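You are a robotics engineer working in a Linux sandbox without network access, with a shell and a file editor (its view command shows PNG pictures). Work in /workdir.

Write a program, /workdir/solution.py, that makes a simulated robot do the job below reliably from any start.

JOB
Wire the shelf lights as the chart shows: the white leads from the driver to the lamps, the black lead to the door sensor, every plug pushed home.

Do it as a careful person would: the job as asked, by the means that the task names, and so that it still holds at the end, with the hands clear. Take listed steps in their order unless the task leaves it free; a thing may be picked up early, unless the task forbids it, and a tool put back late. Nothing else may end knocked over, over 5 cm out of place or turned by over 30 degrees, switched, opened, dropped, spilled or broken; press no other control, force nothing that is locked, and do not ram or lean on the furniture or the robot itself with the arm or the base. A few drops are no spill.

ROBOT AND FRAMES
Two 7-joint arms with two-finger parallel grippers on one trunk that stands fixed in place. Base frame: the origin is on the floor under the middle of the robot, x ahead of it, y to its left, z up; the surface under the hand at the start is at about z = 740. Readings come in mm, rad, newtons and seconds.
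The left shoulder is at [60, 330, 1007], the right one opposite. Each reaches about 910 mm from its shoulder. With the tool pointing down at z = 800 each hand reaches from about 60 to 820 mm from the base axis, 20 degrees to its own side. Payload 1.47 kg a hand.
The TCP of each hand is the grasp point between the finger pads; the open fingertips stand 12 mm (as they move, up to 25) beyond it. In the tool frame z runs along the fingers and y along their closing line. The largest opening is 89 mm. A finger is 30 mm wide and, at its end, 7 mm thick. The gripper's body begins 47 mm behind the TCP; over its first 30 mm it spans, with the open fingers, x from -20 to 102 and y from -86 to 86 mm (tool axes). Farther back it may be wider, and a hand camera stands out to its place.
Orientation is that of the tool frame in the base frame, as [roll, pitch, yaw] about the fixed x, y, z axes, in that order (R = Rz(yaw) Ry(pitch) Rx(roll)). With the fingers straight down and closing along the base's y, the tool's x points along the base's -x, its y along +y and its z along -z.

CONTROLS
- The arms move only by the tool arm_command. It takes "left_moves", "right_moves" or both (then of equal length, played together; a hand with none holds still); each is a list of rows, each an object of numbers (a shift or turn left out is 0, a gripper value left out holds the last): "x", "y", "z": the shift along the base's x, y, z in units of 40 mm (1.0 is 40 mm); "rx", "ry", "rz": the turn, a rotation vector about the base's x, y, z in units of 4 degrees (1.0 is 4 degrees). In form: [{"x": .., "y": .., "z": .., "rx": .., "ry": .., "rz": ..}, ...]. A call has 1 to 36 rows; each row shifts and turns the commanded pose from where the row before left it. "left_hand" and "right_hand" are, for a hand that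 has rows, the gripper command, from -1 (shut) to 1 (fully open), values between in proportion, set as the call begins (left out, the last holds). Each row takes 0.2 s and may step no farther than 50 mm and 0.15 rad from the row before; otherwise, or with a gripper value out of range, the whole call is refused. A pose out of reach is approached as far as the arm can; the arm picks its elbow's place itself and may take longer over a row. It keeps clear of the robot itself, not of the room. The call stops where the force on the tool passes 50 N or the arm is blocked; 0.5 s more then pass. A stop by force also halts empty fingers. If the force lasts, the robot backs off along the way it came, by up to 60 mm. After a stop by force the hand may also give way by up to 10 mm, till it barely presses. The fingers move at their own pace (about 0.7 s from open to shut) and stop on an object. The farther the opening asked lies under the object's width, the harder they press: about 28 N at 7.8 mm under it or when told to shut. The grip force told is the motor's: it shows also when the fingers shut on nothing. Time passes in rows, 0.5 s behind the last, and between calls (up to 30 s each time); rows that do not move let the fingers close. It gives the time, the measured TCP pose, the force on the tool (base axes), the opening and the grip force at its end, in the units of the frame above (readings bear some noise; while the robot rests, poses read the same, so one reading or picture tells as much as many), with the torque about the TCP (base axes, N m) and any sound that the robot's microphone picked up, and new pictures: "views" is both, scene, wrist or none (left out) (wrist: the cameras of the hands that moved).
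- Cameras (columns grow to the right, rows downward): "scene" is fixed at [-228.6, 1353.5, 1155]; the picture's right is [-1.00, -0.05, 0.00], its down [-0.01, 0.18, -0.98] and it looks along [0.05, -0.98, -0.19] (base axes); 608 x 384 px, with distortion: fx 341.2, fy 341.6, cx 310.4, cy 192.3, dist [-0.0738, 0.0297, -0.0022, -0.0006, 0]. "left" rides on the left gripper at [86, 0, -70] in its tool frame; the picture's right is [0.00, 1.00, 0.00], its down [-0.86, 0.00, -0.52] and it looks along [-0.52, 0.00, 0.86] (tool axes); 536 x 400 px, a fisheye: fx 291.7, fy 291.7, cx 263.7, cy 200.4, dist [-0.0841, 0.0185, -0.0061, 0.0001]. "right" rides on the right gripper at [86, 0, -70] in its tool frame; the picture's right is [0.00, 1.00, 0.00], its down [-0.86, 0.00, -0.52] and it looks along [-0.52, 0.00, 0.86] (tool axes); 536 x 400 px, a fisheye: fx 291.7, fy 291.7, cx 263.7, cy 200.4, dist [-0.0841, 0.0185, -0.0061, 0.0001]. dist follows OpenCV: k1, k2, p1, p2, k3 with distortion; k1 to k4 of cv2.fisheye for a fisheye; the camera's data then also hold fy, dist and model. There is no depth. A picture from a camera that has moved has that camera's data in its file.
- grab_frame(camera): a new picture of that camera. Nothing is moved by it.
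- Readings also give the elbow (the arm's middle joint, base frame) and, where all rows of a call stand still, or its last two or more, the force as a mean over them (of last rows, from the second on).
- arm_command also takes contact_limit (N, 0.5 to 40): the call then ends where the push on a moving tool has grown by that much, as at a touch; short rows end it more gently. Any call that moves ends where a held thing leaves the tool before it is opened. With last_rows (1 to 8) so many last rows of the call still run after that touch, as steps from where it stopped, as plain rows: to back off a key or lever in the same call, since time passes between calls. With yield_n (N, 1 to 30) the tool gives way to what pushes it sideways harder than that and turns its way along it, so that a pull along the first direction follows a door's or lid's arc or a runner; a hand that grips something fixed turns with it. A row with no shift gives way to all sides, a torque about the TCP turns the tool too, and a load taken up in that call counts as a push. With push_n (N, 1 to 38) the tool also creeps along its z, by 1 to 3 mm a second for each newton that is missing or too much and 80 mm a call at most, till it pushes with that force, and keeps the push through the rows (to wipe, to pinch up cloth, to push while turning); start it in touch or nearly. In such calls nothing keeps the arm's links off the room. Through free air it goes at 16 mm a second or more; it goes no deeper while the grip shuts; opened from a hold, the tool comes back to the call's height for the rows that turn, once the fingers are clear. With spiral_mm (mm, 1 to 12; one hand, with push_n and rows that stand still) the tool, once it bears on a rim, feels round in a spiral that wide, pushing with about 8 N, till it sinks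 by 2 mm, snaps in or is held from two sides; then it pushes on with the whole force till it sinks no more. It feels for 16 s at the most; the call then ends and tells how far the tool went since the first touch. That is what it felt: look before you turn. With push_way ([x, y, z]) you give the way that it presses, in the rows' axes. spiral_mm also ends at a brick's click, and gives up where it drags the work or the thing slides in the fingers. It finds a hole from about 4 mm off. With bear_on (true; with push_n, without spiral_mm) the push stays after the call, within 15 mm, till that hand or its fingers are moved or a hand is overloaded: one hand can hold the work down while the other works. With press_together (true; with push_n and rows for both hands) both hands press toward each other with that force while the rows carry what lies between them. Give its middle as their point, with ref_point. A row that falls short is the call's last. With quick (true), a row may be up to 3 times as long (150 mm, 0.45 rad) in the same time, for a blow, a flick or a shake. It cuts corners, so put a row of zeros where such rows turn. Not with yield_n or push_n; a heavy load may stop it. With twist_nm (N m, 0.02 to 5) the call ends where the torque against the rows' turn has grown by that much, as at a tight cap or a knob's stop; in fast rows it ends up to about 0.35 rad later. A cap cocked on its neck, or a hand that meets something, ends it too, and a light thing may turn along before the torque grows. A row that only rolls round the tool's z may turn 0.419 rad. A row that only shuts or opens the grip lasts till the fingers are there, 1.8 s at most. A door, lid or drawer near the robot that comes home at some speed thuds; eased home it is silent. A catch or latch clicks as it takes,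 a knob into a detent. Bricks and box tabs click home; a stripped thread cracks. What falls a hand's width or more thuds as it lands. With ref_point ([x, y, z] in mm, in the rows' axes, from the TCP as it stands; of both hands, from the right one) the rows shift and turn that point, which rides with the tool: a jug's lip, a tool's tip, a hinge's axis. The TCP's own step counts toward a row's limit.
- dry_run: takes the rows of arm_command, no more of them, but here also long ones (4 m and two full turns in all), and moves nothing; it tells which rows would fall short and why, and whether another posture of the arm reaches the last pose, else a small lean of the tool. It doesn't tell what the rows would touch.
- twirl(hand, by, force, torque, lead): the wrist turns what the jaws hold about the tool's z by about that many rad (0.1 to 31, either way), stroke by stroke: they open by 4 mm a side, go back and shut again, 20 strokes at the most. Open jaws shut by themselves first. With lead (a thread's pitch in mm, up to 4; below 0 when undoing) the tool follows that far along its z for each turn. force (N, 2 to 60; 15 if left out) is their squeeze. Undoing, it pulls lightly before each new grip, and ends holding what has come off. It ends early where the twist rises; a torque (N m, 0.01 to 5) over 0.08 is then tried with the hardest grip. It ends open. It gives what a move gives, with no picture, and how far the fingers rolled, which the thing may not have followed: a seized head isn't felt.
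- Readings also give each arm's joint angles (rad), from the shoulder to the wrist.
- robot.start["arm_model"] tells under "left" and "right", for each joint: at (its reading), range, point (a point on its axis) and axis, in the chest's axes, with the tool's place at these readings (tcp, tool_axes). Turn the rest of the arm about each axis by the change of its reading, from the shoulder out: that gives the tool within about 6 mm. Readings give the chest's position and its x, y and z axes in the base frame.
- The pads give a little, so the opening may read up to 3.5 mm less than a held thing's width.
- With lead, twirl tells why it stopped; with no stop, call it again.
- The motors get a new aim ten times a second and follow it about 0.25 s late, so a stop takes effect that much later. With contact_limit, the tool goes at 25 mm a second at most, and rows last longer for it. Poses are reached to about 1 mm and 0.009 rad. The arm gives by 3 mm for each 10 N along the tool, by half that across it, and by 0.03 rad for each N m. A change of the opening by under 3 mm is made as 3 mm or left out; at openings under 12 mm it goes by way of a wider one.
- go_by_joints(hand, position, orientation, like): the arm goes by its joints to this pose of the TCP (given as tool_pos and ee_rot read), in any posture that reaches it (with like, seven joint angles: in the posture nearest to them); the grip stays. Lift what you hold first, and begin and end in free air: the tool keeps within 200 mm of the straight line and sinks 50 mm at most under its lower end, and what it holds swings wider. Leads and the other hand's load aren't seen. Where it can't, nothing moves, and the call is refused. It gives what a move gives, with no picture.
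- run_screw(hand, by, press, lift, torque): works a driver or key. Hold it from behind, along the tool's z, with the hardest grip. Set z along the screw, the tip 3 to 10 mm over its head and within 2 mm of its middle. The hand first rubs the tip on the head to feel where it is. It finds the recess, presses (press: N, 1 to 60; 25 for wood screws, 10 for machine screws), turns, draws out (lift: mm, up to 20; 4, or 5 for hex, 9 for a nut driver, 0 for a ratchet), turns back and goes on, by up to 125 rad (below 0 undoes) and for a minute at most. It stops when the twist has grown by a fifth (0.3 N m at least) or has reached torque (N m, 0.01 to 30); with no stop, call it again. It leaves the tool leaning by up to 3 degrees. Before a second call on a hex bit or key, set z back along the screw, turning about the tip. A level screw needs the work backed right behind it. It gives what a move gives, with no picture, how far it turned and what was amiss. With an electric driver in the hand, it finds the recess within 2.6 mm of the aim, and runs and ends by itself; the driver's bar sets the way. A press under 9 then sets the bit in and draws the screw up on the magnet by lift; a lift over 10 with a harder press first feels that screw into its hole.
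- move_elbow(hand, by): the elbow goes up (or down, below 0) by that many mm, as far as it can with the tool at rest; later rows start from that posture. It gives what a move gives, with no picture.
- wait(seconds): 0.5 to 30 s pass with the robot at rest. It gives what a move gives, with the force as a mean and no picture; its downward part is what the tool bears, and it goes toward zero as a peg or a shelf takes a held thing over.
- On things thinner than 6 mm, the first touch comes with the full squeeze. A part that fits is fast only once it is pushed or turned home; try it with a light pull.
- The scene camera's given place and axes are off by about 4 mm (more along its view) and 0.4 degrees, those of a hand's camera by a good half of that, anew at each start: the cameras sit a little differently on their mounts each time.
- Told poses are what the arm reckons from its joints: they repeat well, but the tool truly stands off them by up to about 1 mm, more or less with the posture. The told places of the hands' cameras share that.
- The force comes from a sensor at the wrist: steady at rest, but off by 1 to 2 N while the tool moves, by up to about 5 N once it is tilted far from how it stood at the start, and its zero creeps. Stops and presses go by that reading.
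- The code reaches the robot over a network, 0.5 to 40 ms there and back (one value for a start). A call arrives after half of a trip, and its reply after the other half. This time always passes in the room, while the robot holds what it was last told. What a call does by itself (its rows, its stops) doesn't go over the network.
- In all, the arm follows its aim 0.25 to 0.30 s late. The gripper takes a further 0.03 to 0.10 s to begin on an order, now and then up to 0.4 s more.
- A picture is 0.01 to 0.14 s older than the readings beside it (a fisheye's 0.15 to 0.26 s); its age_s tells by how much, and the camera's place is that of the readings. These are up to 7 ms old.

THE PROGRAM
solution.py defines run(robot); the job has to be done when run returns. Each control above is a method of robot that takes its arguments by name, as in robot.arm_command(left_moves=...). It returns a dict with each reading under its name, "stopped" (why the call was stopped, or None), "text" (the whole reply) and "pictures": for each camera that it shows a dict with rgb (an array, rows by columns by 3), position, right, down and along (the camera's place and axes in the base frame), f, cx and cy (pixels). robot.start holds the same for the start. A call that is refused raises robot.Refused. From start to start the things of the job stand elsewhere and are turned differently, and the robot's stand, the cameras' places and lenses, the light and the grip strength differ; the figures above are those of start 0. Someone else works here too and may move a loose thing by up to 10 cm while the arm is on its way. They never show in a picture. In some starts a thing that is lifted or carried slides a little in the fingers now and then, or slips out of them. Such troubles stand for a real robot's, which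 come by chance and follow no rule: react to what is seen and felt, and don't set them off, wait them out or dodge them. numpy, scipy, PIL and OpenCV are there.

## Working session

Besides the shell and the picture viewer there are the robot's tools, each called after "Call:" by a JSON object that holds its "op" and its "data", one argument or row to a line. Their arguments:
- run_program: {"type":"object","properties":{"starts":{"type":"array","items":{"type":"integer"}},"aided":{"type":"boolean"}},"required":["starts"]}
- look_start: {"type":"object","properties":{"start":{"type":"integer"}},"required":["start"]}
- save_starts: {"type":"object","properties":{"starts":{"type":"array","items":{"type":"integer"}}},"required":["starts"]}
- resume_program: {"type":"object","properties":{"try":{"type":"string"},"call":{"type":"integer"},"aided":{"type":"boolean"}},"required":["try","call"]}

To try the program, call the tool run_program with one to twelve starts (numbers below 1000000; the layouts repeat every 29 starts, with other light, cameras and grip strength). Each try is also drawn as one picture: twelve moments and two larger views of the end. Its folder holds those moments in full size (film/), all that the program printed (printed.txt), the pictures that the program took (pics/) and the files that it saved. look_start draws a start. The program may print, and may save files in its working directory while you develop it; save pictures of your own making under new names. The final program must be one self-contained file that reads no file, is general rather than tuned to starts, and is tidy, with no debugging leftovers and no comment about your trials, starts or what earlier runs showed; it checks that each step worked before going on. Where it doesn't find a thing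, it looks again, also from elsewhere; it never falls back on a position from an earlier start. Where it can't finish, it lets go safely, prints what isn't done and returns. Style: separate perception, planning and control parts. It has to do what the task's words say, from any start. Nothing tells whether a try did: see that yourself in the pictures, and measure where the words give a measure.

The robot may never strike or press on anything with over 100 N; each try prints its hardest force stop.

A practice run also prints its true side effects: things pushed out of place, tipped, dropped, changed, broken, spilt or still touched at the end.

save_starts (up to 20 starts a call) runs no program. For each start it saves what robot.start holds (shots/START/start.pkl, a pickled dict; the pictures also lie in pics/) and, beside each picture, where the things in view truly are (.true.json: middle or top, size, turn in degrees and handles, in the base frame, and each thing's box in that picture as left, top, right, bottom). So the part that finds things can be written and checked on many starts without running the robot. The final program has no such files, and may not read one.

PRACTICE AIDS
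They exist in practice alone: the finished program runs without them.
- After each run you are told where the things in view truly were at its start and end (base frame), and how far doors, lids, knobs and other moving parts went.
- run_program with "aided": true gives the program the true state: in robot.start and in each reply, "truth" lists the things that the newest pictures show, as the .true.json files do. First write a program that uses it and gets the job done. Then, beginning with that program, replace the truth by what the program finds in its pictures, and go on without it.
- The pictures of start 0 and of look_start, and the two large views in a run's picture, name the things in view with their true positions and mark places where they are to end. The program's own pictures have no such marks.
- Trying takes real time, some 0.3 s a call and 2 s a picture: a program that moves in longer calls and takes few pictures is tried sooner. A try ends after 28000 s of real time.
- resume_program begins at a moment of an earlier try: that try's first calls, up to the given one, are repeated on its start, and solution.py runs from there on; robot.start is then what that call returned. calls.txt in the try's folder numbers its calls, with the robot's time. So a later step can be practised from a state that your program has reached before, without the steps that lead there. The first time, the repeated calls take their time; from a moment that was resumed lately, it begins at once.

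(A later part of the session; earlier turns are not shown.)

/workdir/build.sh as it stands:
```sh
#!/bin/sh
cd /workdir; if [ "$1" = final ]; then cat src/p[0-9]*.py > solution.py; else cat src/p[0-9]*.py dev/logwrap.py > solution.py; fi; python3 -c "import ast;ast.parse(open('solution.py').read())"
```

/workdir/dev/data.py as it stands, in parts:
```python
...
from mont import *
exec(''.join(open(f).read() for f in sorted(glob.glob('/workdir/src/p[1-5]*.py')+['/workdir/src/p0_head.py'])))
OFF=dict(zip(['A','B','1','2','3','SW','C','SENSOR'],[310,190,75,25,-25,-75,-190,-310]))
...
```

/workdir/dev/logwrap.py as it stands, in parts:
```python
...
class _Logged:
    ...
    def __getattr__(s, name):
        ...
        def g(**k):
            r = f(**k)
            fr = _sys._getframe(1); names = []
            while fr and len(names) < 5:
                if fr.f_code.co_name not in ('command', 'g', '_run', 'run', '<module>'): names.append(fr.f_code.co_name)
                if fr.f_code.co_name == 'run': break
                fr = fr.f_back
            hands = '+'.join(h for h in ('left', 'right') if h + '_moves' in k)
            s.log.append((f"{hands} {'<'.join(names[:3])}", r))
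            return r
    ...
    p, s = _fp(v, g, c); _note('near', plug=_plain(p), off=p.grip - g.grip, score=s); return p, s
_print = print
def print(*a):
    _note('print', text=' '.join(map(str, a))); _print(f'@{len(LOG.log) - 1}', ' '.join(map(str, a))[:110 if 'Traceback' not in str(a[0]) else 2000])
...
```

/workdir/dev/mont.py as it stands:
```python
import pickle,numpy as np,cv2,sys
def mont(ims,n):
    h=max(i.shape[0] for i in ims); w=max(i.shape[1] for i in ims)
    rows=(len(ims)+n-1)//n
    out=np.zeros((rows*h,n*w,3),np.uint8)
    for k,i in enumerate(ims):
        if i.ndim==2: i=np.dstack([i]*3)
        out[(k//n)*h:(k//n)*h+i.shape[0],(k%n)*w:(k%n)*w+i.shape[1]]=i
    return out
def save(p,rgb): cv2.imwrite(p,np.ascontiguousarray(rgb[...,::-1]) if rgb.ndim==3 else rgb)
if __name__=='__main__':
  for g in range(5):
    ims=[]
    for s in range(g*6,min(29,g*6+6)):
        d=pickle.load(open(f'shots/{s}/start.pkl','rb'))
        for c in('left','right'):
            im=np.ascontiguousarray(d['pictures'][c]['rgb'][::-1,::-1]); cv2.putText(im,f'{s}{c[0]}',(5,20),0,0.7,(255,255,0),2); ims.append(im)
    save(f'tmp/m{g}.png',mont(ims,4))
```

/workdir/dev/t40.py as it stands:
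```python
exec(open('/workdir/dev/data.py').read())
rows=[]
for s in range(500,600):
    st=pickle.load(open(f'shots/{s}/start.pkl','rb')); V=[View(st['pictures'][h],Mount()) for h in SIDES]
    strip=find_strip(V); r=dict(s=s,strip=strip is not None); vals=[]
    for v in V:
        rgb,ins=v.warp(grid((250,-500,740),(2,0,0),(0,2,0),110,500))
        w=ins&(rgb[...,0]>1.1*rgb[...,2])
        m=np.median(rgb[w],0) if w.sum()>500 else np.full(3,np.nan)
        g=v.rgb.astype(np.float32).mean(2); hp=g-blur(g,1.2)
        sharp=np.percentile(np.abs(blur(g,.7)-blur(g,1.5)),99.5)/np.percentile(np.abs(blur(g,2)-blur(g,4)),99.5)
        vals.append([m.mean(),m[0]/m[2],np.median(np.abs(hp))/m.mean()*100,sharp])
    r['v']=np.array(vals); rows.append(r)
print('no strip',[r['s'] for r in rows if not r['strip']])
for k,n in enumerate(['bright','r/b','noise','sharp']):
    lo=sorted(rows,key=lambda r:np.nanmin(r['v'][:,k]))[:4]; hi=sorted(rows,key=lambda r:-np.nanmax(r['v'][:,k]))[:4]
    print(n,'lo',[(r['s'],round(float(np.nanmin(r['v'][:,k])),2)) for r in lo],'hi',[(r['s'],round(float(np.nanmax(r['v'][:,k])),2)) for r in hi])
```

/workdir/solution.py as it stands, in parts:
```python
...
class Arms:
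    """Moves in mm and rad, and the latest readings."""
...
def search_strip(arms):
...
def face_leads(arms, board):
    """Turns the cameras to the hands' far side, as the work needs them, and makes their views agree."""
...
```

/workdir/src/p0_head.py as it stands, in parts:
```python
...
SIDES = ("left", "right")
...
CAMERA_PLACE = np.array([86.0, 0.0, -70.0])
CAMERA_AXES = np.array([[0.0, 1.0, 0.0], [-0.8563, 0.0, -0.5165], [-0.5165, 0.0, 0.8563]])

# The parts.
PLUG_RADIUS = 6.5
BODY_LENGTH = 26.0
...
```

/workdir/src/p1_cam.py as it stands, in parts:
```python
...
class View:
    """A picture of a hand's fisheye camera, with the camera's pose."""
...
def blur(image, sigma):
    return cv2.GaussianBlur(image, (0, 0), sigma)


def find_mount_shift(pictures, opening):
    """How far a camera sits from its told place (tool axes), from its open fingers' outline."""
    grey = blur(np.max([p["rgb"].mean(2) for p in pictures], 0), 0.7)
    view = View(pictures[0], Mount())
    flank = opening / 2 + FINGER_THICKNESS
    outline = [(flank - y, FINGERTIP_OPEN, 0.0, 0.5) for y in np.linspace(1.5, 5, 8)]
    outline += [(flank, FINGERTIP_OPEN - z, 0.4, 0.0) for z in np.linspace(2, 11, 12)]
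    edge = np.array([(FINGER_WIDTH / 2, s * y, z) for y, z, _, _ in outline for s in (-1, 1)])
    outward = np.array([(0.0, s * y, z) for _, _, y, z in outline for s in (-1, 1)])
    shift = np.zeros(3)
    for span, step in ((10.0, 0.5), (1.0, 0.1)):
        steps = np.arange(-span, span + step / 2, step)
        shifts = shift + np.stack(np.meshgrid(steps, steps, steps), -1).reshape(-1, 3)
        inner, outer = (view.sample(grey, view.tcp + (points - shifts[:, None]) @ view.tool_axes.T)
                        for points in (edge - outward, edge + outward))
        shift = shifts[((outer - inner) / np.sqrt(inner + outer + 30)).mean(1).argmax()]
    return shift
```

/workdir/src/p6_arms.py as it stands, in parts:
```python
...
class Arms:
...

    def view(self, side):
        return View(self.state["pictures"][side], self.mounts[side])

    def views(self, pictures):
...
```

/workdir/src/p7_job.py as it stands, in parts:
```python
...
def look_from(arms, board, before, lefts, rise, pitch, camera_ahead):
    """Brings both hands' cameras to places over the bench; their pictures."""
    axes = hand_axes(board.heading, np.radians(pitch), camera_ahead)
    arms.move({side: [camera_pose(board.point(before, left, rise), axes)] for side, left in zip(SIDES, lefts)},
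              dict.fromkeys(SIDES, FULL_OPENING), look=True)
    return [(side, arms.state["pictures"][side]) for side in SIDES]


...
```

View /workdir/tmp/v.png

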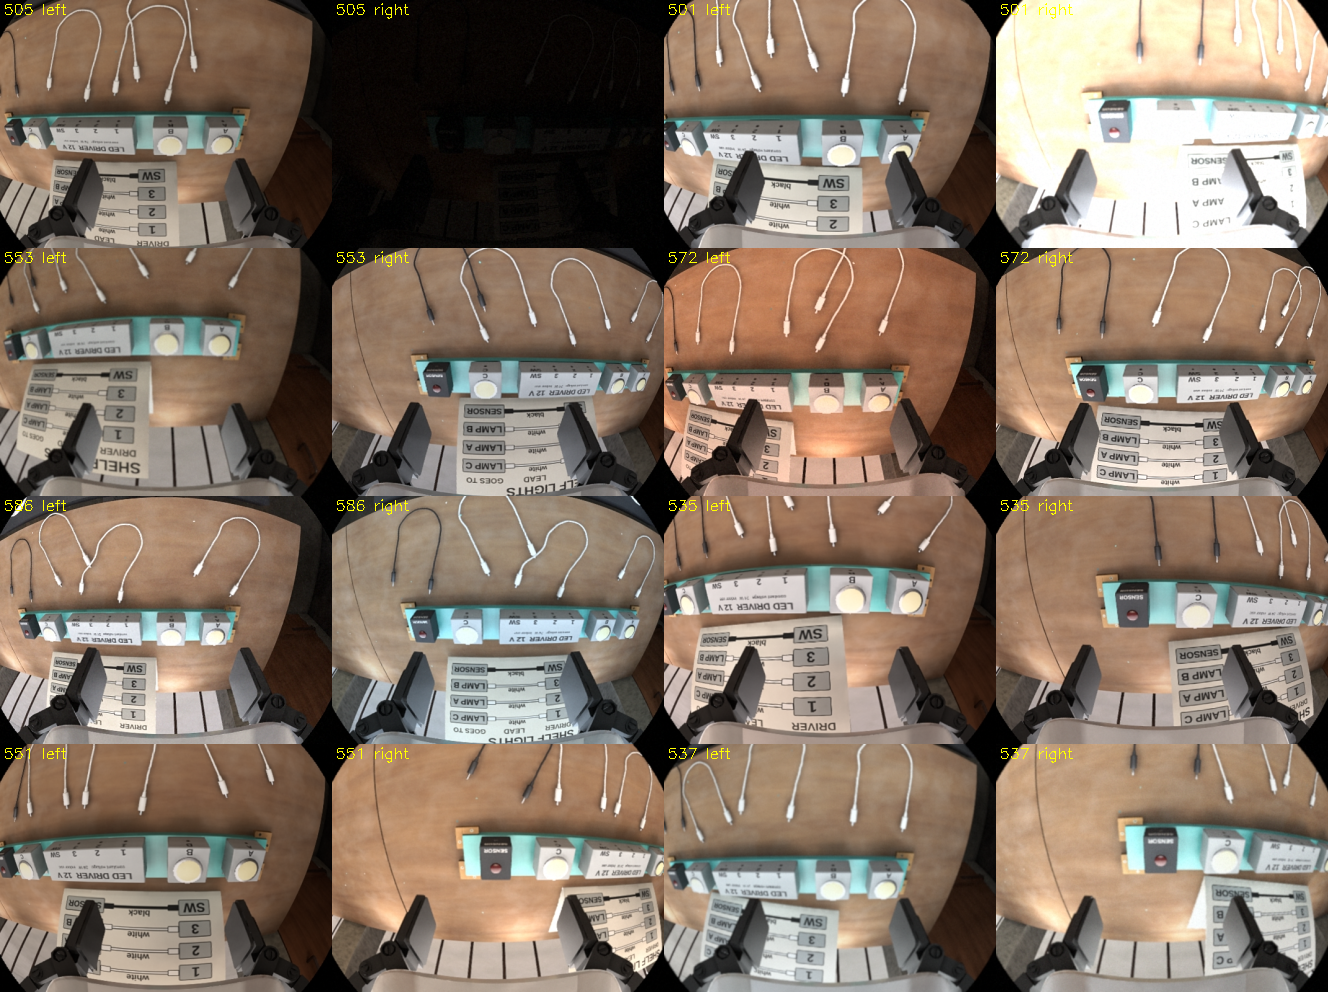

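```bash
cd /workdir && ./build.sh
```

```text
(no output)
```

Call:
{"op": "run_program", "data": {
  "starts": [505,501,553,572,586,535]
}}

```text
start 505: the program ran to its end; ended at 26 s after 11 calls; force stops 0; side effects: none; picture: runs/027_start505/film.png
truly, at the start (base frame, mm): white lead middle [309.0, -174.0, 743.0]; white lead plug middle [442.0, -158.0, 746.0], turned -110.0 degrees; white lead plug middle [402.0, -271.0, 746.0], turned -110.0 degrees; white lead middle [267.0, 14.0, 744.0]; white lead plug middle [375.0, 89.0, 746.0], turned -82.0 degrees; white lead plug middle [398.0, -33.0, 746.0], turned -87.0 degrees; white lead middle [324.0, 6.0, 743.0]; white lead plug middle [452.0, 36.0, 746.0], turned -102.0 degrees; white lead plug middle [429.0, -82.0, 746.0], turned -103.0 degrees; black lead middle [278.0, -470.0, 743.0]; black lead plug middle [407.0, -424.0, 746.0], turned -96.0 degrees; black lead plug middle [394.0, -543.0, 746.0], turned -96.0 degrees
truly, at the end (base frame, mm): white lead middle [309.0, -174.0, 743.0]; white lead plug middle [442.0, -158.0, 746.0], turned -110.0 degrees; white lead plug middle [402.0, -271.0, 746.0], turned -110.0 degrees; white lead middle [267.0, 14.0, 744.0]; white lead plug middle [398.0, -33.0, 746.0], turned -87.0 degrees; white lead middle [324.0, 6.0, 743.0]; white lead plug middle [452.0, 36.0, 746.0], turned -102.0 degrees; white lead plug middle [429.0, -82.0, 746.0], turned -103.0 degrees; black lead middle [278.0, -470.0, 743.0]; black lead plug middle [407.0, -424.0, 746.0], turned -96.0 degrees; black lead plug middle [394.0, -543.0, 746.0], turned -96.0 degrees; wiring chart middle [761.0, -144.0, 873.0], turned -87.0 degrees
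@11 Stopped: not all sockets were found. Not done or not checked: 1, 2, 3, SW, A, B, C, SENSOR.

start 501: the program ran to its end; ended at 307 s after 138 calls; force stops 0; side effects: none; picture: runs/027_start501/film.png
truly, at the start (base frame, mm): white lead middle [281.0, -103.0, 743.0]; white lead plug middle [401.0, -41.0, 746.0], turned -88.0 degrees; white lead plug middle [403.0, -160.0, 746.0], turned -89.0 degrees; white lead middle [368.0, 170.0, 743.0]; white lead plug middle [495.0, 216.0, 746.0], turned -97.0 degrees; white lead plug middle [481.0, 96.0, 746.0], turned -97.0 degrees; white lead middle [335.0, -54.0, 743.0]; white lead plug middle [433.0, 37.0, 746.0], turned -74.0 degrees; white lead plug middle [468.0, -77.0, 746.0], turned -74.0 degrees; black lead middle [327.0, -297.0, 743.0]; black lead plug middle [450.0, -239.0, 746.0], turned -91.0 degrees; black lead plug middle [449.0, -359.0, 746.0], turned -91.0 degrees; wiring chart middle [785.0, -63.0, 873.0], turned -92.0 degrees
truly, at the end (base frame, mm): white lead middle [432.0, -156.0, 764.0]; white lead plug middle [536.0, -25.0, 783.0], turned -90.0 degrees; white lead plug middle [536.0, -290.0, 783.0], turned -90.0 degrees; white lead middle [437.0, 67.0, 764.0]; white lead plug middle [536.0, 210.0, 783.0], turned -90.0 degrees; white lead plug middle [536.0, -75.0, 783.0], turned -90.0 degrees; white lead middle [425.0, -21.0, 759.0]; white lead plug middle [536.0, 90.0, 783.0], turned -90.0 degrees; white lead plug middle [536.0, -125.0, 783.0], turned -90.0 degrees; black lead middle [428.0, -290.0, 760.0]; black lead plug middle [538.0, -175.0, 783.0], turned -90.0 degrees; black lead plug middle [538.0, -410.0, 783.0], turned -90.0 degrees; wiring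 chart middle [785.0, -63.0, 873.0], turned -92.0 degrees
@138 All leads are wired as the chart shows, and every plug is home.

start 553: the program ran to its end; ended at 304 s after 137 calls; force stops 0; side effects: none; picture: runs/027_start553/film.png
truly, at the start (base frame, mm): white lead middle [298.0, -277.0, 743.0]; white lead plug middle [390.0, -180.0, 746.0], turned -70.0 degrees; white lead plug middle [432.0, -293.0, 746.0], turned -69.0 degrees; white lead middle [263.0, 253.0, 743.0]; white lead plug middle [398.0, 253.0, 746.0], turned -116.0 degrees; white lead plug middle [345.0, 145.0, 746.0], turned -116.0 degrees; white lead middle [303.0, -72.0, 743.0]; white lead plug middle [382.0, 37.0, 746.0], turned -62.0 degrees; white lead plug middle [438.0, -69.0, 746.0], turned -62.0 degrees; black lead middle [248.0, -391.0, 744.0]; black lead plug middle [353.0, -297.0, 746.0], turned -73.0 degrees; black lead plug middle [380.0, -421.0, 746.0], turned -76.0 degrees; wiring chart middle [721.0, -161.0, 873.0], turned -90.0 degrees
truly, at the end (base frame, mm): white lead middle [383.0, -157.0, 760.0]; white lead plug middle [486.0, -25.0, 783.0], turned -90.0 degrees; white lead plug middle [486.0, -290.0, 783.0], turned -90.0 degrees; white lead middle [386.0, 67.0, 764.0]; white lead plug middle [486.0, 210.0, 783.0], turned -90.0 degrees; white lead plug middle [486.0, -75.0, 783.0], turned -90.0 degrees; white lead middle [375.0, -21.0, 758.0]; white lead plug middle [486.0, 90.0, 783.0], turned -90.0 degrees; white lead plug middle [486.0, -125.0, 783.0], turned -90.0 degrees; black lead middle [378.0, -292.0, 760.0]; black lead plug middle [488.0, -175.0, 783.0], turned -90.0 degrees; black lead plug middle [488.0, -410.0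, 783.0], turned -90.0 degrees; wiring chart middle [721.0, -161.0, 873.0], turned -90.0 degrees
@137 All leads are wired as the chart shows, and every plug is home.

start 572: the program ran to its end; ended at 279 s after 128 calls; force stops 0; side effects: none; picture: runs/027_start572/film.png
truly, at the start (base frame, mm): white lead middle [345.0, -60.0, 743.0]; white lead plug middle [478.0, -40.0, 746.0], turned -108.0 degrees; white lead plug middle [441.0, -154.0, 746.0], turned -108.0 degrees; white lead middle [302.0, 285.0, 743.0]; white lead plug middle [437.0, 312.0, 746.0], turned -106.0 degrees; white lead plug middle [392.0, 178.0, 746.0], turned -113.0 degrees; white lead middle [348.0, 181.0, 743.0]; white lead plug middle [480.0, 177.0, 746.0], turned -115.0 degrees; white lead plug middle [441.0, 106.0, 746.0], turned -96.0 degrees; black lead middle [330.0, -314.0, 743.0]; black lead plug middle [462.0, -277.0, 746.0], turned -100.0 degrees; black lead plug middle [441.0, -395.0, 746.0], turned -100.0 degrees; wiring chart middle [806.0, -129.0, 873.0], turned -95.0 degrees
truly, at the end (base frame, mm): white lead middle [433.0, -57.0, 760.0]; white lead plug middle [536.0, 75.0, 783.0], turned -90.0 degrees; white lead plug middle [536.0, -190.0, 783.0], turned -90.0 degrees; white lead middle [438.0, 167.0, 761.0]; white lead plug middle [536.0, 310.0, 783.0], turned -90.0 degrees; white lead plug middle [536.0, 25.0, 783.0], turned -90.0 degrees; white lead middle [425.0, 84.0, 760.0]; white lead plug middle [536.0, 190.0, 783.0], turned -90.0 degrees; white lead plug middle [536.0, -25.0, 783.0], turned -90.0 degrees; black lead middle [428.0, -191.0, 760.0]; black lead plug middle [538.0, -75.0, 783.0], turned -90.0 degrees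; black lead plug middle [538.0, -310.0, 783.0], turned -90.0 degrees
@128 All leads are wired as the chart shows, and every plug is home.

start 586: the program ran to its end; ended at 330 s after 153 calls; force stops 0; side effects: none; picture: runs/027_start586/film.png
truly, at the start (base frame, mm): white lead middle [259.0, -137.0, 743.0]; white lead plug middle [346.0, -34.0, 746.0], turned -66.0 degrees; white lead plug middle [394.0, -144.0, 746.0], turned -66.0 degrees; white lead middle [299.0, 366.0, 743.0]; white lead plug middle [433.0, 365.0, 746.0], turned -116.0 degrees; white lead plug middle [380.0, 258.0, 746.0], turned -117.0 degrees; white lead middle [331.0, 47.0, 745.0]; white lead plug middle [453.0, 53.0, 746.0], turned -104.0 degrees; white lead plug middle [423.0, -64.0, 746.0], turned -104.0 degrees; black lead middle [300.0, -314.0, 743.0]; black lead plug middle [434.0, -289.0, 746.0], turned -105.0 degrees; black lead plug middle [403.0, -404.0, 746.0], turned -105.0 degrees
truly, at the end (base frame, mm): white lead middle [383.0, -58.0, 761.0]; white lead plug middle [486.0, 75.0, 783.0], turned -90.0 degrees; white lead plug middle [486.0, -190.0, 783.0], turned -90.0 degrees; white lead middle [386.0, 168.0, 766.0]; white lead plug middle [486.0, 310.0, 783.0], turned -90.0 degrees; white lead plug middle [486.0, 25.0, 783.0], turned -90.0 degrees; white lead middle [378.0, 98.0, 760.0]; white lead plug middle [486.0, 190.0, 783.0], turned -90.0 degrees; white lead plug middle [486.0, -25.0, 783.0], turned -90.0 degrees; black lead middle [378.0, -190.0, 759.0]; black lead plug middle [488.0, -75.0, 783.0], turned -90.0 degrees; black lead plug middle [488.0, -310.0, 783.0], turned -90.0 degrees
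@153 All leads are wired as the chart shows, and every plug is home.

start 535: the program ran to its end; ended at 306 s after 139 calls; force stops 0; side effects: none; picture: runs/027_start535/film.png
truly, at the start (base frame, mm): white lead middle [268.0, -78.0, 743.0]; white lead plug middle [358.0, 23.0, 746.0], turned -68.0 degrees; white lead plug middle [403.0, -89.0, 746.0], turned -68.0 degrees; white lead middle [300.0, 327.0, 743.0]; white lead plug middle [434.0, 309.0, 746.0], turned -124.0 degrees; white lead plug middle [367.0, 209.0, 746.0], turned -124.0 degrees; white lead middle [323.0, 34.0, 743.0]; white lead plug middle [436.0, 108.0, 746.0], turned -83.0 degrees; white lead plug middle [450.0, -11.0, 746.0], turned -83.0 degrees; black lead middle [313.0, -266.0, 743.0]; black lead plug middle [429.0, -193.0, 746.0], turned -84.0 degrees; black lead plug middle [442.0, -312.0, 746.0], turned -84.0 degrees; wiring chart middle [732.0, -69.0, 873.0], turned -84.0 degrees
truly, at the end (base frame, mm): white lead middle [383.0, -108.0, 760.0]; white lead plug middle [486.0, 25.0, 783.0], turned -90.0 degrees; white lead plug middle [486.0, -240.0, 783.0], turned -90.0 degrees; white lead middle [387.0, 117.0, 764.0]; white lead plug middle [486.0, 260.0, 783.0], turned -90.0 degrees; white lead plug middle [486.0, -25.0, 783.0], turned -90.0 degrees; white lead middle [375.0, 32.0, 760.0]; white lead plug middle [486.0, 140.0, 783.0], turned -90.0 degrees; white lead plug middle [486.0, -75.0, 783.0], turned -90.0 degrees; black lead middle [378.0, -240.0, 759.0]; black lead plug middle [488.0, -125.0, 783.0], turned -90.0 degrees; black lead plug middle [488.0, -360.0, 783.0], turned -90.0 degrees; wiring chart middle [732.0, -69.0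, 873.0], turned -84.0 degrees
@139 All leads are wired as the chart shows, and every plug is home.
```

```bash
cd /workdir && cp dev/final_020.py solution.py; python3 - <<'E'
import sys,pickle; sys.path.insert(0,'dev')
from mont import *
ims=[]
for s,idx in ((505,(0,1,2,3,5,8)),(501,(0,1,2,3,7,9))):
    log=pickle.load(open(f'runs/027_start{s}/log.pkl','rb'))
    print(s,[(i,round(float(r['pictures']['right']['rgb'].mean()),1)) for i,(t,r) in enumerate(log) if 'right' in r['pictures']][:22])
    for i in idx:
        P=log[i][1]['pictures']
        if 'right' not in P: continue
        im=P['right']['rgb']
        if im.mean()<20: print(i,np.percentile(im,[1,25,50,75,99,100])); im=(im.astype(np.float32)*12).clip(0,255).astype(np.uint8)
        im=np.ascontiguousarray(cv2.resize(im,None,fx=.8,fy=.8,interpolation=cv2.INTER_AREA)); cv2.putText(im,f'{s} @{i}',(3,14),0,.5,(255,255,0),1); ims.append(im)
print({k:v for k,v in P['right'].items() if k!='rgb'}.keys())
save('tmp/v.png',mont(ims,3))
E
```

```text
505 [(0, 4.8), (1, 7.3), (2, 5.7), (3, 5.5), (4, 5.0), (5, 5.6), (6, 5.1), (7, 6.0)]
0 [ 0.  1.  4.  7. 17. 26.]
1 [ 0.  3.  7. 11. 20. 29.]
2 [ 0.  1.  4.  9. 21. 30.]
3 [ 0.  1.  4.  9. 19. 30.]
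5 [ 0.  1.  4.  9. 19. 29.]
501 [(0, 213.4), (1, 219.1), (2, 192.8), (3, 205.0), (6, 140.8), (7, 153.1), (8, 165.4), (9, 141.2), (17, 154.2), (18, 158.9), (19, 153.0), (32, 156.0), (33, 156.0), (34, 148.0), (47, 148.6), (48, 151.9), (49, 175.4), (62, 151.6), (63, 155.4), (64, 152.3), (77, 157.6), (78, 162.1)]
dict_keys(['position', 'right', 'down', 'along', 'f', 'cx', 'cy', 'fy', 'dist', 'model', 'age_s'])
```

View /workdir/tmp/v.png

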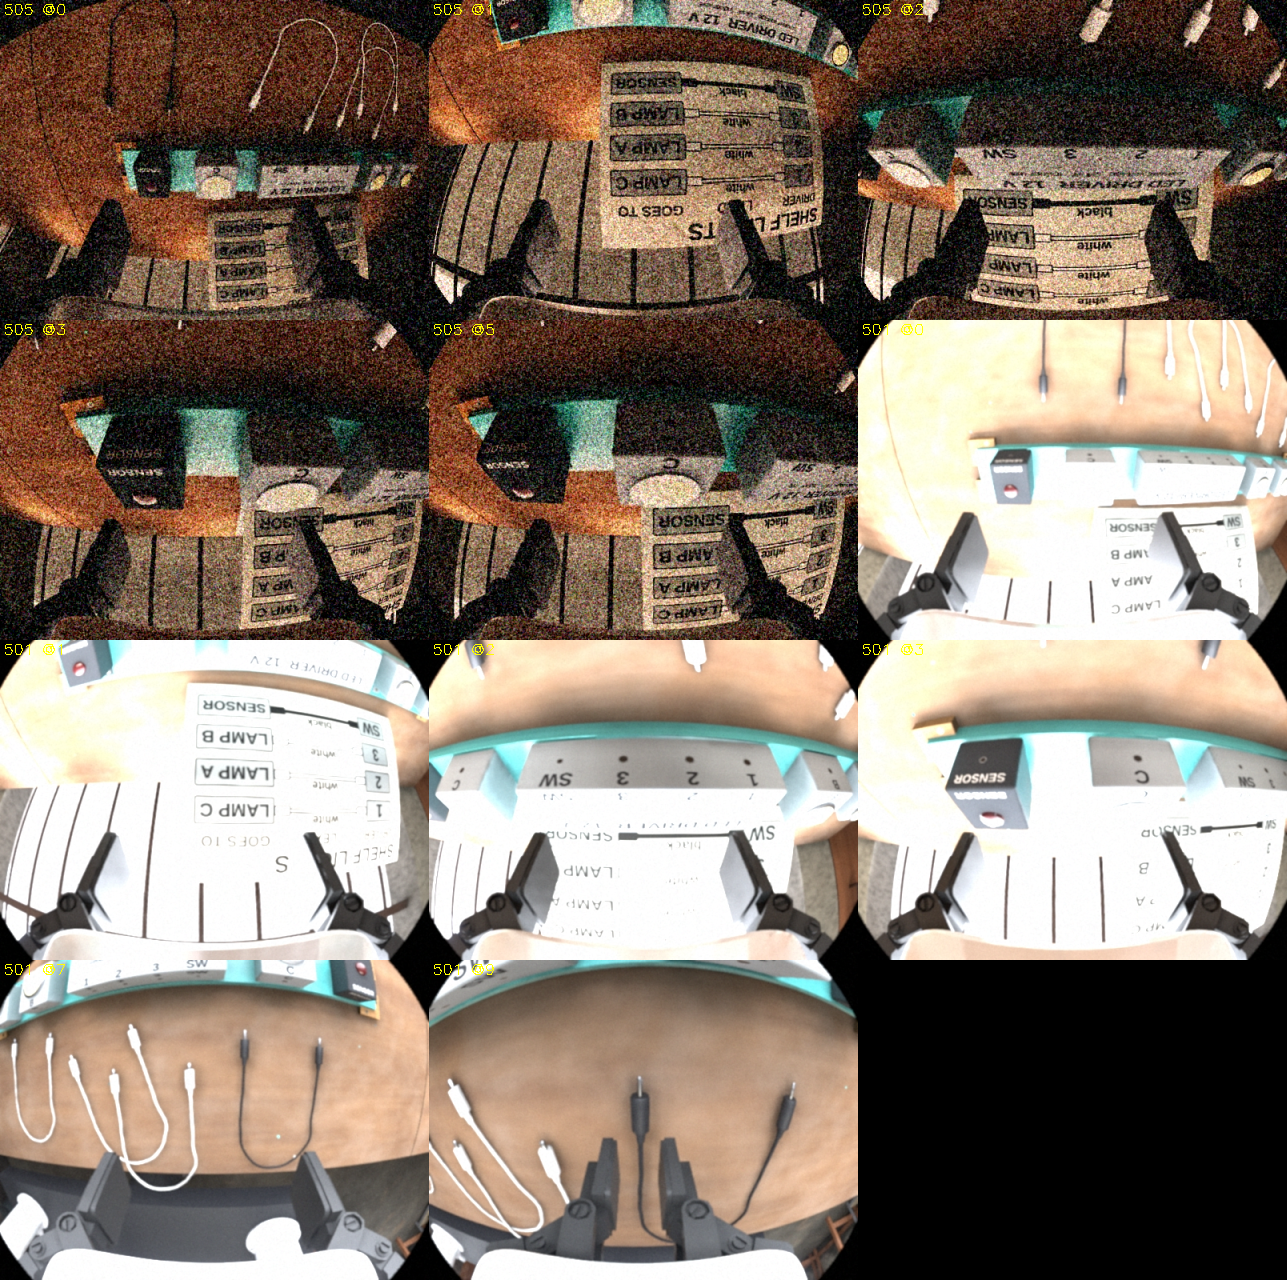

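```bash
cd /workdir && cat src/p[0-9]*.py > solution.py && cat >> solution.py <<'E'

def run(robot):
    import pickle
    arms = Arms(robot); L=[]
    def rec(tag, r, h='right'):
        p=r['pictures'][h]; L.append((tag,p)); print(tag, r.get('clock'), round(float(p['rgb'].mean()),1))
    for k in range(8): rec('rest', robot.grab_frame(camera='right'))
    for k in range(3):
        robot.wait(seconds=20); rec('wait', robot.grab_frame(camera='right'))
    b=search_strip(arms); face_leads(arms,b)
    for k in range(8): rec('ahead', robot.grab_frame(camera='right'))
    pickle.dump(L,open('L.pkl','wb'))
E
```

```text
(no output)
```

Call:
{"op": "run_program", "data": {
  "starts": [505],
  "aided": true
}}

```text
start 505: the program ran to its end; ended at 67 s after 25 calls; force stops 0; side effects: none; picture: runs/028_start505/film.png
truly, at the start (base frame, mm): white lead middle [309.0, -174.0, 743.0]; white lead plug middle [442.0, -158.0, 746.0], turned -110.0 degrees; white lead plug middle [402.0, -271.0, 746.0], turned -110.0 degrees; white lead middle [267.0, 14.0, 744.0]; white lead plug middle [375.0, 89.0, 746.0], turned -82.0 degrees; white lead plug middle [398.0, -33.0, 746.0], turned -87.0 degrees; white lead middle [324.0, 6.0, 743.0]; white lead plug middle [452.0, 36.0, 746.0], turned -102.0 degrees; white lead plug middle [429.0, -82.0, 746.0], turned -103.0 degrees; black lead middle [278.0, -470.0, 743.0]; black lead plug middle [407.0, -424.0, 746.0], turned -96.0 degrees; black lead plug middle [394.0, -543.0, 746.0], turned -96.0 degrees
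truly, at the end (base frame, mm): white lead middle [309.0, -174.0, 743.0]; white lead plug middle [442.0, -158.0, 746.0], turned -110.0 degrees; white lead plug middle [402.0, -271.0, 746.0], turned -110.0 degrees; white lead middle [267.0, 14.0, 744.0]; white lead plug middle [375.0, 89.0, 746.0], turned -82.0 degrees; white lead plug middle [398.0, -33.0, 746.0], turned -87.0 degrees; white lead middle [324.0, 6.0, 743.0]; white lead plug middle [452.0, 36.0, 746.0], turned -102.0 degrees; white lead plug middle [429.0, -82.0, 746.0], turned -103.0 degrees; black lead middle [278.0, -470.0, 743.0]; black lead plug middle [407.0, -424.0, 746.0], turned -96.0 degrees; black lead plug middle [394.0, -543.0, 746.0], turned -96.0 degrees
rest None 5.5
rest None 5.5
rest None 5.0
rest None 4.5
rest None 4.7
rest None 5.2
rest None 5.2
rest None 5.0
wait None 4.7
wait None 5.1
wait None 5.5
ahead None 2.7
ahead None 3.3
ahead None 3.2
ahead None 2.8
ahead None 3.5
ahead None 3.2
ahead None 3.0
ahead None 3.2
```

```bash
cd /workdir && cp dev/final_020.py solution.py; python3 - <<'E'
import sys,pickle,glob; sys.path.insert(0,'dev')
from mont import *
L=pickle.load(open(sorted(glob.glob('runs/*_start505/L.pkl'))[-1],'rb'))
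A=np.array([p['rgb'] for t,p in L if t=='ahead'],np.float32); R=np.array([p['rgb'] for t,p in L if t=='rest'],np.float32)
print(A.std(0,ddof=1)[100:300,150:400].mean(),A[:,100:300,150:400].mean((0,1,2)))
f=lambda x:(x*14).clip(0,255).astype(np.uint8)
save('tmp/v.png',mont([f(A[0]),f(A.mean(0)),f(cv2.GaussianBlur(A[0],(0,0),1.2)),f(R.mean(0))],2))
for s in ('501','553','572'):
    log=pickle.load(open(f'runs/027_start{s}/log.pkl','rb'))
    for h in ('left','right'): print(s,h,[round(float(r['pictures'][h]['rgb'].mean())) for i,(t,r) in enumerate(log) if h in r['pictures']][:12])
E
```

```text
2.0551758 [3.62772  2.215125 1.672925]
501 left [120, 127, 104, 105, 78, 75, 84, 55, 73, 83, 46, 79]
501 right [213, 219, 193, 205, 141, 153, 165, 141, 154, 159, 153, 156]
553 left [96, 116, 82, 94, 60, 58, 58, 38, 60, 68, 36, 63]
553 right [110, 129, 109, 101, 80, 75, 75, 72, 79, 87, 78, 72]
572 left [110, 148, 116, 118, 86, 76, 86, 53, 75, 84, 95, 77]
572 right [128, 164, 121, 131, 85, 87, 93, 81, 93, 89, 73, 88]
```

View /workdir/tmp/v.png

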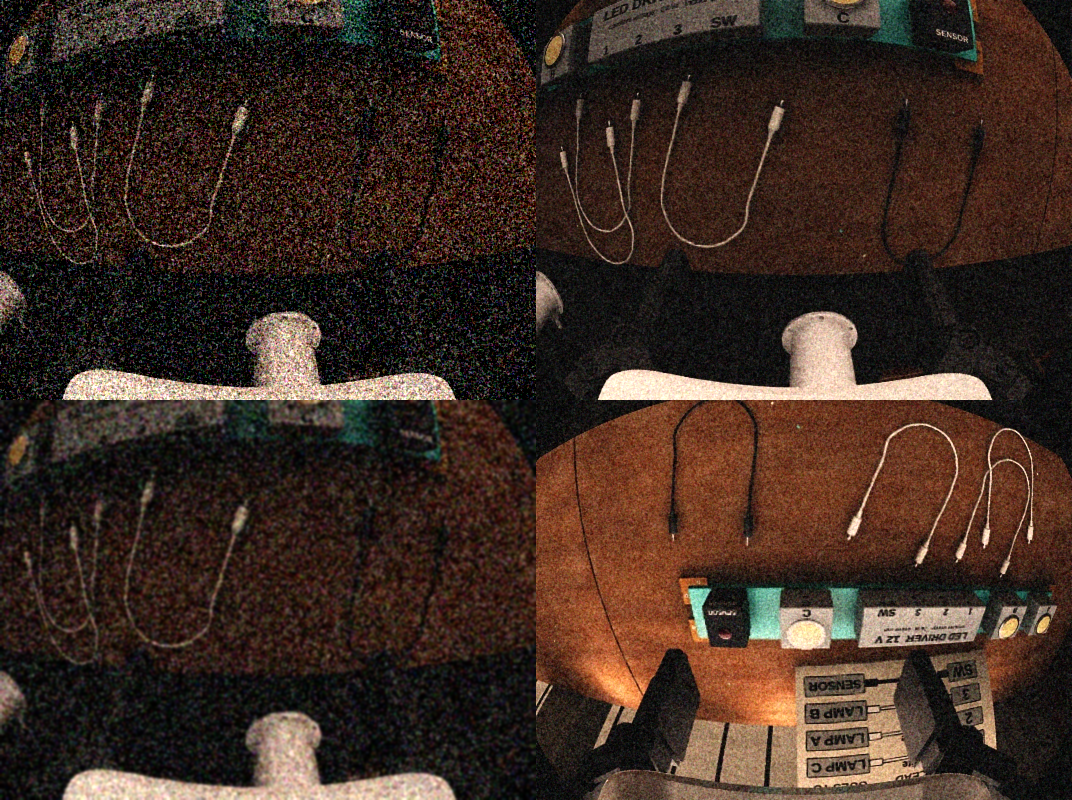

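Call:
{"op": "save_starts", "data": {
  "starts": [600,601,602,603,604,605,606,607,608,609,610,611,612,613,614,615,616,617,618,619]
}}

```text
shots/600: start.pkl, pics/000_scene.true.json, pics/000_right.true.json, pics/000_left.true.json
shots/601: start.pkl, pics/000_scene.true.json, pics/000_right.true.json, pics/000_left.true.json
shots/602: start.pkl, pics/000_scene.true.json, pics/000_right.true.json, pics/000_left.true.json
shots/603: start.pkl, pics/000_scene.true.json, pics/000_right.true.json, pics/000_left.true.json
shots/604: start.pkl, pics/000_scene.true.json, pics/000_right.true.json, pics/000_left.true.json
shots/605: start.pkl, pics/000_scene.true.json, pics/000_right.true.json, pics/000_left.true.json
shots/606: start.pkl, pics/000_scene.true.json, pics/000_right.true.json, pics/000_left.true.json
shots/607: start.pkl, pics/000_scene.true.json, pics/000_right.true.json, pics/000_left.true.json
shots/608: start.pkl, pics/000_scene.true.json, pics/000_right.true.json, pics/000_left.true.json
shots/609: start.pkl, pics/000_scene.true.json, pics/000_right.true.json, pics/000_left.true.json
shots/610: start.pkl, pics/000_scene.true.json, pics/000_right.true.json, pics/000_left.true.json
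shots/611: start.pkl, pics/000_scene.true.json, pics/000_right.true.json, pics/000_left.true.json
shots/612: start.pkl, pics/000_scene.true.json, pics/000_right.true.json, pics/000_left.true.json
shots/613: start.pkl, pics/000_scene.true.json, pics/000_right.true.json, pics/000_left.true.json
shots/614: start.pkl, pics/000_scene.true.json, pics/000_right.true.json, pics/000_left.true.json
shots/615: start.pkl, pics/000_scene.true.json, pics/000_right.true.json, pics/000_left.true.json
shots/616: start.pkl, pics/000_scene.true.json, pics/000_right.true.json, pics/000_left.true.json
shots/617: start.pkl, pics/000_scene.true.json, pics/000_right.true.json, pics/000_left.true.json
shots/618: start.pkl, pics/000_scene.true.json, pics/000_right.true.json, pics/000_left.true.json
shots/619: start.pkl, pics/000_scene.true.json, pics/000_right.true.json, pics/000_left.true.json
```

Call:
{"op": "save_starts", "data": {
  "starts": [620,621,622,623,624,625,626,627,628,629,630,631,632,633,634,635,636,637,638,639]
}}

```text
shots/620: start.pkl, pics/000_scene.true.json, pics/000_right.true.json, pics/000_left.true.json
shots/621: start.pkl, pics/000_scene.true.json, pics/000_right.true.json, pics/000_left.true.json
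shots/622: start.pkl, pics/000_scene.true.json, pics/000_right.true.json, pics/000_left.true.json
shots/623: start.pkl, pics/000_scene.true.json, pics/000_right.true.json, pics/000_left.true.json
shots/624: start.pkl, pics/000_scene.true.json, pics/000_right.true.json, pics/000_left.true.json
shots/625: start.pkl, pics/000_scene.true.json, pics/000_right.true.json, pics/000_left.true.json
shots/626: start.pkl, pics/000_scene.true.json, pics/000_right.true.json, pics/000_left.true.json
shots/627: start.pkl, pics/000_scene.true.json, pics/000_right.true.json, pics/000_left.true.json
shots/628: start.pkl, pics/000_scene.true.json, pics/000_right.true.json, pics/000_left.true.json
shots/629: start.pkl, pics/000_scene.true.json, pics/000_right.true.json, pics/000_left.true.json
shots/630: start.pkl, pics/000_scene.true.json, pics/000_right.true.json, pics/000_left.true.json
shots/631: start.pkl, pics/000_scene.true.json, pics/000_right.true.json, pics/000_left.true.json
shots/632: start.pkl, pics/000_scene.true.json, pics/000_right.true.json, pics/000_left.true.json
shots/633: start.pkl, pics/000_scene.true.json, pics/000_right.true.json, pics/000_left.true.json
shots/634: start.pkl, pics/000_scene.true.json, pics/000_right.true.json, pics/000_left.true.json
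shots/635: start.pkl, pics/000_scene.true.json, pics/000_right.true.json, pics/000_left.true.json
shots/636: start.pkl, pics/000_scene.true.json, pics/000_right.true.json, pics/000_left.true.json
shots/637: start.pkl, pics/000_scene.true.json, pics/000_right.true.json, pics/000_left.true.json
shots/638: start.pkl, pics/000_scene.true.json, pics/000_right.true.json, pics/000_left.true.json
shots/639: start.pkl, pics/000_scene.true.json, pics/000_right.true.json, pics/000_left.true.json
```

Call:
{"op": "save_starts", "data": {
  "starts": [640,641,642,643,644,645,646,647,648,649,650,651,652,653,654,655,656,657,658,659]
}}

```text
shots/640: start.pkl, pics/000_scene.true.json, pics/000_right.true.json, pics/000_left.true.json
shots/641: start.pkl, pics/000_scene.true.json, pics/000_right.true.json, pics/000_left.true.json
shots/642: start.pkl, pics/000_scene.true.json, pics/000_right.true.json, pics/000_left.true.json
shots/643: start.pkl, pics/000_scene.true.json, pics/000_right.true.json, pics/000_left.true.json
shots/644: start.pkl, pics/000_scene.true.json, pics/000_right.true.json, pics/000_left.true.json
shots/645: start.pkl, pics/000_scene.true.json, pics/000_right.true.json, pics/000_left.true.json
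shots/646: start.pkl, pics/000_scene.true.json, pics/000_right.true.json, pics/000_left.true.json
shots/647: start.pkl, pics/000_scene.true.json, pics/000_right.true.json, pics/000_left.true.json
shots/648: start.pkl, pics/000_scene.true.json, pics/000_right.true.json, pics/000_left.true.json
shots/649: start.pkl, pics/000_scene.true.json, pics/000_right.true.json, pics/000_left.true.json
shots/650: start.pkl, pics/000_scene.true.json, pics/000_right.true.json, pics/000_left.true.json
shots/651: start.pkl, pics/000_scene.true.json, pics/000_right.true.json, pics/000_left.true.json
shots/652: start.pkl, pics/000_scene.true.json, pics/000_right.true.json, pics/000_left.true.json
shots/653: start.pkl, pics/000_scene.true.json, pics/000_right.true.json, pics/000_left.true.json
shots/654: start.pkl, pics/000_scene.true.json, pics/000_right.true.json, pics/000_left.true.json
shots/655: start.pkl, pics/000_scene.true.json, pics/000_right.true.json, pics/000_left.true.json
shots/656: start.pkl, pics/000_scene.true.json, pics/000_right.true.json, pics/000_left.true.json
shots/657: start.pkl, pics/000_scene.true.json, pics/000_right.true.json, pics/000_left.true.json
shots/658: start.pkl, pics/000_scene.true.json, pics/000_right.true.json, pics/000_left.true.json
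shots/659: start.pkl, pics/000_scene.true.json, pics/000_right.true.json, pics/000_left.true.json
```

Call:
{"op": "save_starts", "data": {
  "starts": [660,661,662,663,664,665,666,667,668,669,670,671,672,673,674,675,676,677,678,679]
}}

```text
shots/660: start.pkl, pics/000_scene.true.json, pics/000_right.true.json, pics/000_left.true.json
shots/661: start.pkl, pics/000_scene.true.json, pics/000_right.true.json, pics/000_left.true.json
shots/662: start.pkl, pics/000_scene.true.json, pics/000_right.true.json, pics/000_left.true.json
shots/663: start.pkl, pics/000_scene.true.json, pics/000_right.true.json, pics/000_left.true.json
shots/664: start.pkl, pics/000_scene.true.json, pics/000_right.true.json, pics/000_left.true.json
shots/665: start.pkl, pics/000_scene.true.json, pics/000_right.true.json, pics/000_left.true.json
shots/666: start.pkl, pics/000_scene.true.json, pics/000_right.true.json, pics/000_left.true.json
shots/667: start.pkl, pics/000_scene.true.json, pics/000_right.true.json, pics/000_left.true.json
shots/668: start.pkl, pics/000_scene.true.json, pics/000_right.true.json, pics/000_left.true.json
shots/669: start.pkl, pics/000_scene.true.json, pics/000_right.true.json, pics/000_left.true.json
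shots/670: start.pkl, pics/000_scene.true.json, pics/000_right.true.json, pics/000_left.true.json
shots/671: start.pkl, pics/000_scene.true.json, pics/000_right.true.json, pics/000_left.true.json
shots/672: start.pkl, pics/000_scene.true.json, pics/000_right.true.json, pics/000_left.true.json
shots/673: start.pkl, pics/000_scene.true.json, pics/000_right.true.json, pics/000_left.true.json
shots/674: start.pkl, pics/000_scene.true.json, pics/000_right.true.json, pics/000_left.true.json
shots/675: start.pkl, pics/000_scene.true.json, pics/000_right.true.json, pics/000_left.true.json
shots/676: start.pkl, pics/000_scene.true.json, pics/000_right.true.json, pics/000_left.true.json
shots/677: start.pkl, pics/000_scene.true.json, pics/000_right.true.json, pics/000_left.true.json
shots/678: start.pkl, pics/000_scene.true.json, pics/000_right.true.json, pics/000_left.true.json
shots/679: start.pkl, pics/000_scene.true.json, pics/000_right.true.json, pics/000_left.true.json
```

Call:
{"op": "save_starts", "data": {
  "starts": [680,681,682,683,684,685,686,687,688,689,690,691,692,693,694,695,696,697,698,699]
}}

```text
shots/680: start.pkl, pics/000_scene.true.json, pics/000_right.true.json, pics/000_left.true.json
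shots/681: start.pkl, pics/000_scene.true.json, pics/000_right.true.json, pics/000_left.true.json
shots/682: start.pkl, pics/000_scene.true.json, pics/000_right.true.json, pics/000_left.true.json
shots/683: start.pkl, pics/000_scene.true.json, pics/000_right.true.json, pics/000_left.true.json
shots/684: start.pkl, pics/000_scene.true.json, pics/000_right.true.json, pics/000_left.true.json
shots/685: start.pkl, pics/000_scene.true.json, pics/000_right.true.json, pics/000_left.true.json
shots/686: start.pkl, pics/000_scene.true.json, pics/000_right.true.json, pics/000_left.true.json
shots/687: start.pkl, pics/000_scene.true.json, pics/000_right.true.json, pics/000_left.true.json
shots/688: start.pkl, pics/000_scene.true.json, pics/000_right.true.json, pics/000_left.true.json
shots/689: start.pkl, pics/000_scene.true.json, pics/000_right.true.json, pics/000_left.true.json
shots/690: start.pkl, pics/000_scene.true.json, pics/000_right.true.json, pics/000_left.true.json
shots/691: start.pkl, pics/000_scene.true.json, pics/000_right.true.json, pics/000_left.true.json
shots/692: start.pkl, pics/000_scene.true.json, pics/000_right.true.json, pics/000_left.true.json
shots/693: start.pkl, pics/000_scene.true.json, pics/000_right.true.json, pics/000_left.true.json
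shots/694: start.pkl, pics/000_scene.true.json, pics/000_right.true.json, pics/000_left.true.json
shots/695: start.pkl, pics/000_scene.true.json, pics/000_right.true.json, pics/000_left.true.json
shots/696: start.pkl, pics/000_scene.true.json, pics/000_right.true.json, pics/000_left.true.json
shots/697: start.pkl, pics/000_scene.true.json, pics/000_right.true.json, pics/000_left.true.json
shots/698: start.pkl, pics/000_scene.true.json, pics/000_right.true.json, pics/000_left.true.json
shots/699: start.pkl, pics/000_scene.true.json, pics/000_right.true.json, pics/000_left.true.json
```

```bash
cd /workdir && sed -i 's/range(500,600)/range(600,700)/' dev/t40.py && export OMP_NUM_THREADS=1 && python3 dev/t40.py; python3 - <<'E'
import pickle,glob,numpy as np
R=[]
for f in glob.glob('shots/*/start.pkl'):
    st=pickle.load(open(f,'rb'))
    for h,p in st['pictures'].items(): R.append((h,int(f.split('/')[1]),round(float(p['rgb'].mean()),1)))
for kind in (('scene',),('left','right')):
    r=sorted([x for x in R if x[0] in kind],key=lambda x:x[2]); print(len(r),r[:6],r[len(r)//2],r[-6:])
E
```

```text
no strip [669]
bright lo [(671, 86.0), (609, 93.0), (615, 98.0), (669, 98.33)] hi [(669, 184.67), (657, 169.0), (686, 163.0), (635, 153.0)]
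r/b lo [(637, 1.38), (619, 1.39), (622, 1.4), (673, 1.41)] hi [(663, 1.84), (647, 1.8), (624, 1.79), (653, 1.79)]
noise lo [(657, 0.49), (601, 0.49), (619, 0.52), (675, 0.52)] hi [(649, 1.72), (607, 1.57), (647, 1.54), (680, 1.5)]
sharp lo [(675, 0.62), (632, 0.63), (650, 0.64), (627, 0.64)] hi [(688, 1.17), (613, 1.12), (627, 1.12), (654, 1.11)]
229 [('scene', 655, 64.5), ('scene', 586, 69.2), ('scene', 0, 71.3), ('scene', 506, 73.4), ('scene', 16, 74.5), ('scene', 8, 76.5)] ('scene', 555, 93.3) [('scene', 654, 110.7), ('scene', 621, 111.7), ('scene', 695, 112.0), ('scene', 510, 112.3), ('scene', 637, 114.8), ('scene', 583, 115.1)]
458 [('right', 505, 4.8), ('left', 671, 84.0), ('left', 520, 93.1), ('left', 505, 93.4), ('right', 540, 94.2), ('right', 561, 95.0)] ('right', 571, 118.7) [('right', 4, 150.8), ('right', 621, 152.0), ('right', 19, 153.6), ('right', 589, 161.2), ('right', 669, 188.1), ('right', 501, 213.4)]
```

```bash
cd /workdir && python3 - <<'E'
def sub(p, *pairs):
    s=open(p).read()
    for a,b in pairs:
        assert s.count(a)==1,(p,a,s.count(a))
        s=s.replace(a,b)
    open(p,'w').write(s)
sub('src/p0_head.py',('''0.8563]])
''','''0.8563]])
DIM_LEVEL = 50.0             # mean pixel level under which a camera's single pictures are too dark
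MOST_FRAMES = 64             # that are added up then
'''))
sub('src/p1_cam.py',('''def find_mount_shift(''','''def brightened(frames, dim_level):
    """One well-exposed picture out of the frames of a camera whose pictures have this low mean level."""
    def light(level):
        return np.where(level < 10, level / 3295, ((level + 14) / 269) ** 2.4)

    mean = blur(np.mean(frames, 0), 0.7).clip(0.5, None) - 0.5
    return (255 * np.minimum(light(mean) * light(120.0) / light(dim_level), 1) ** (1 / 2.2)).astype(np.uint8)


def find_mount_shift('''))
sub('src/p6_arms.py',('''    def view(self, side):
        return View(self.state["pictures"][side], self.mounts[side])
''','''    def picture(self, side):
        """What the hand's camera shows after the last move; of a dim camera, many frames are added up."""
        picture, level = self.state["pictures"][side], self.robot.start["pictures"][side]["rgb"].mean()
        if level > DIM_LEVEL:
            return picture
        count = min(MOST_FRAMES, round((DIM_LEVEL / level) ** 2))
        frames = [self.robot.grab_frame(camera=side)["pictures"][side]["rgb"] for _ in range(count)]
        return {**picture, "rgb": brightened(frames, level)}

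    def view(self, side):
        return View(self.picture(side), self.mounts[side])
'''))
sub('src/p7_job.py',('''[(side, arms.state["pictures"][side]) for side in SIDES]''','''[(side, arms.picture(side)) for side in SIDES]'''))
# dev log: skip the single frames, keep the developed picture
sub('dev/logwrap.py',('''            r = f(**k)
''','''            r = f(**k)
            if name == 'grab_frame': return r
'''),('''_print = print
''','''_pic = Arms.picture
def _picture(self, side):
    p = _pic(self, side); t, r = LOG.log[-1]; LOG.log[-1] = (t, {**r, 'pictures': {**r['pictures'], side: p}}); return p
Arms.picture = _picture
_print = print
'''))
E
./build.sh
```

```text
(no output)
```

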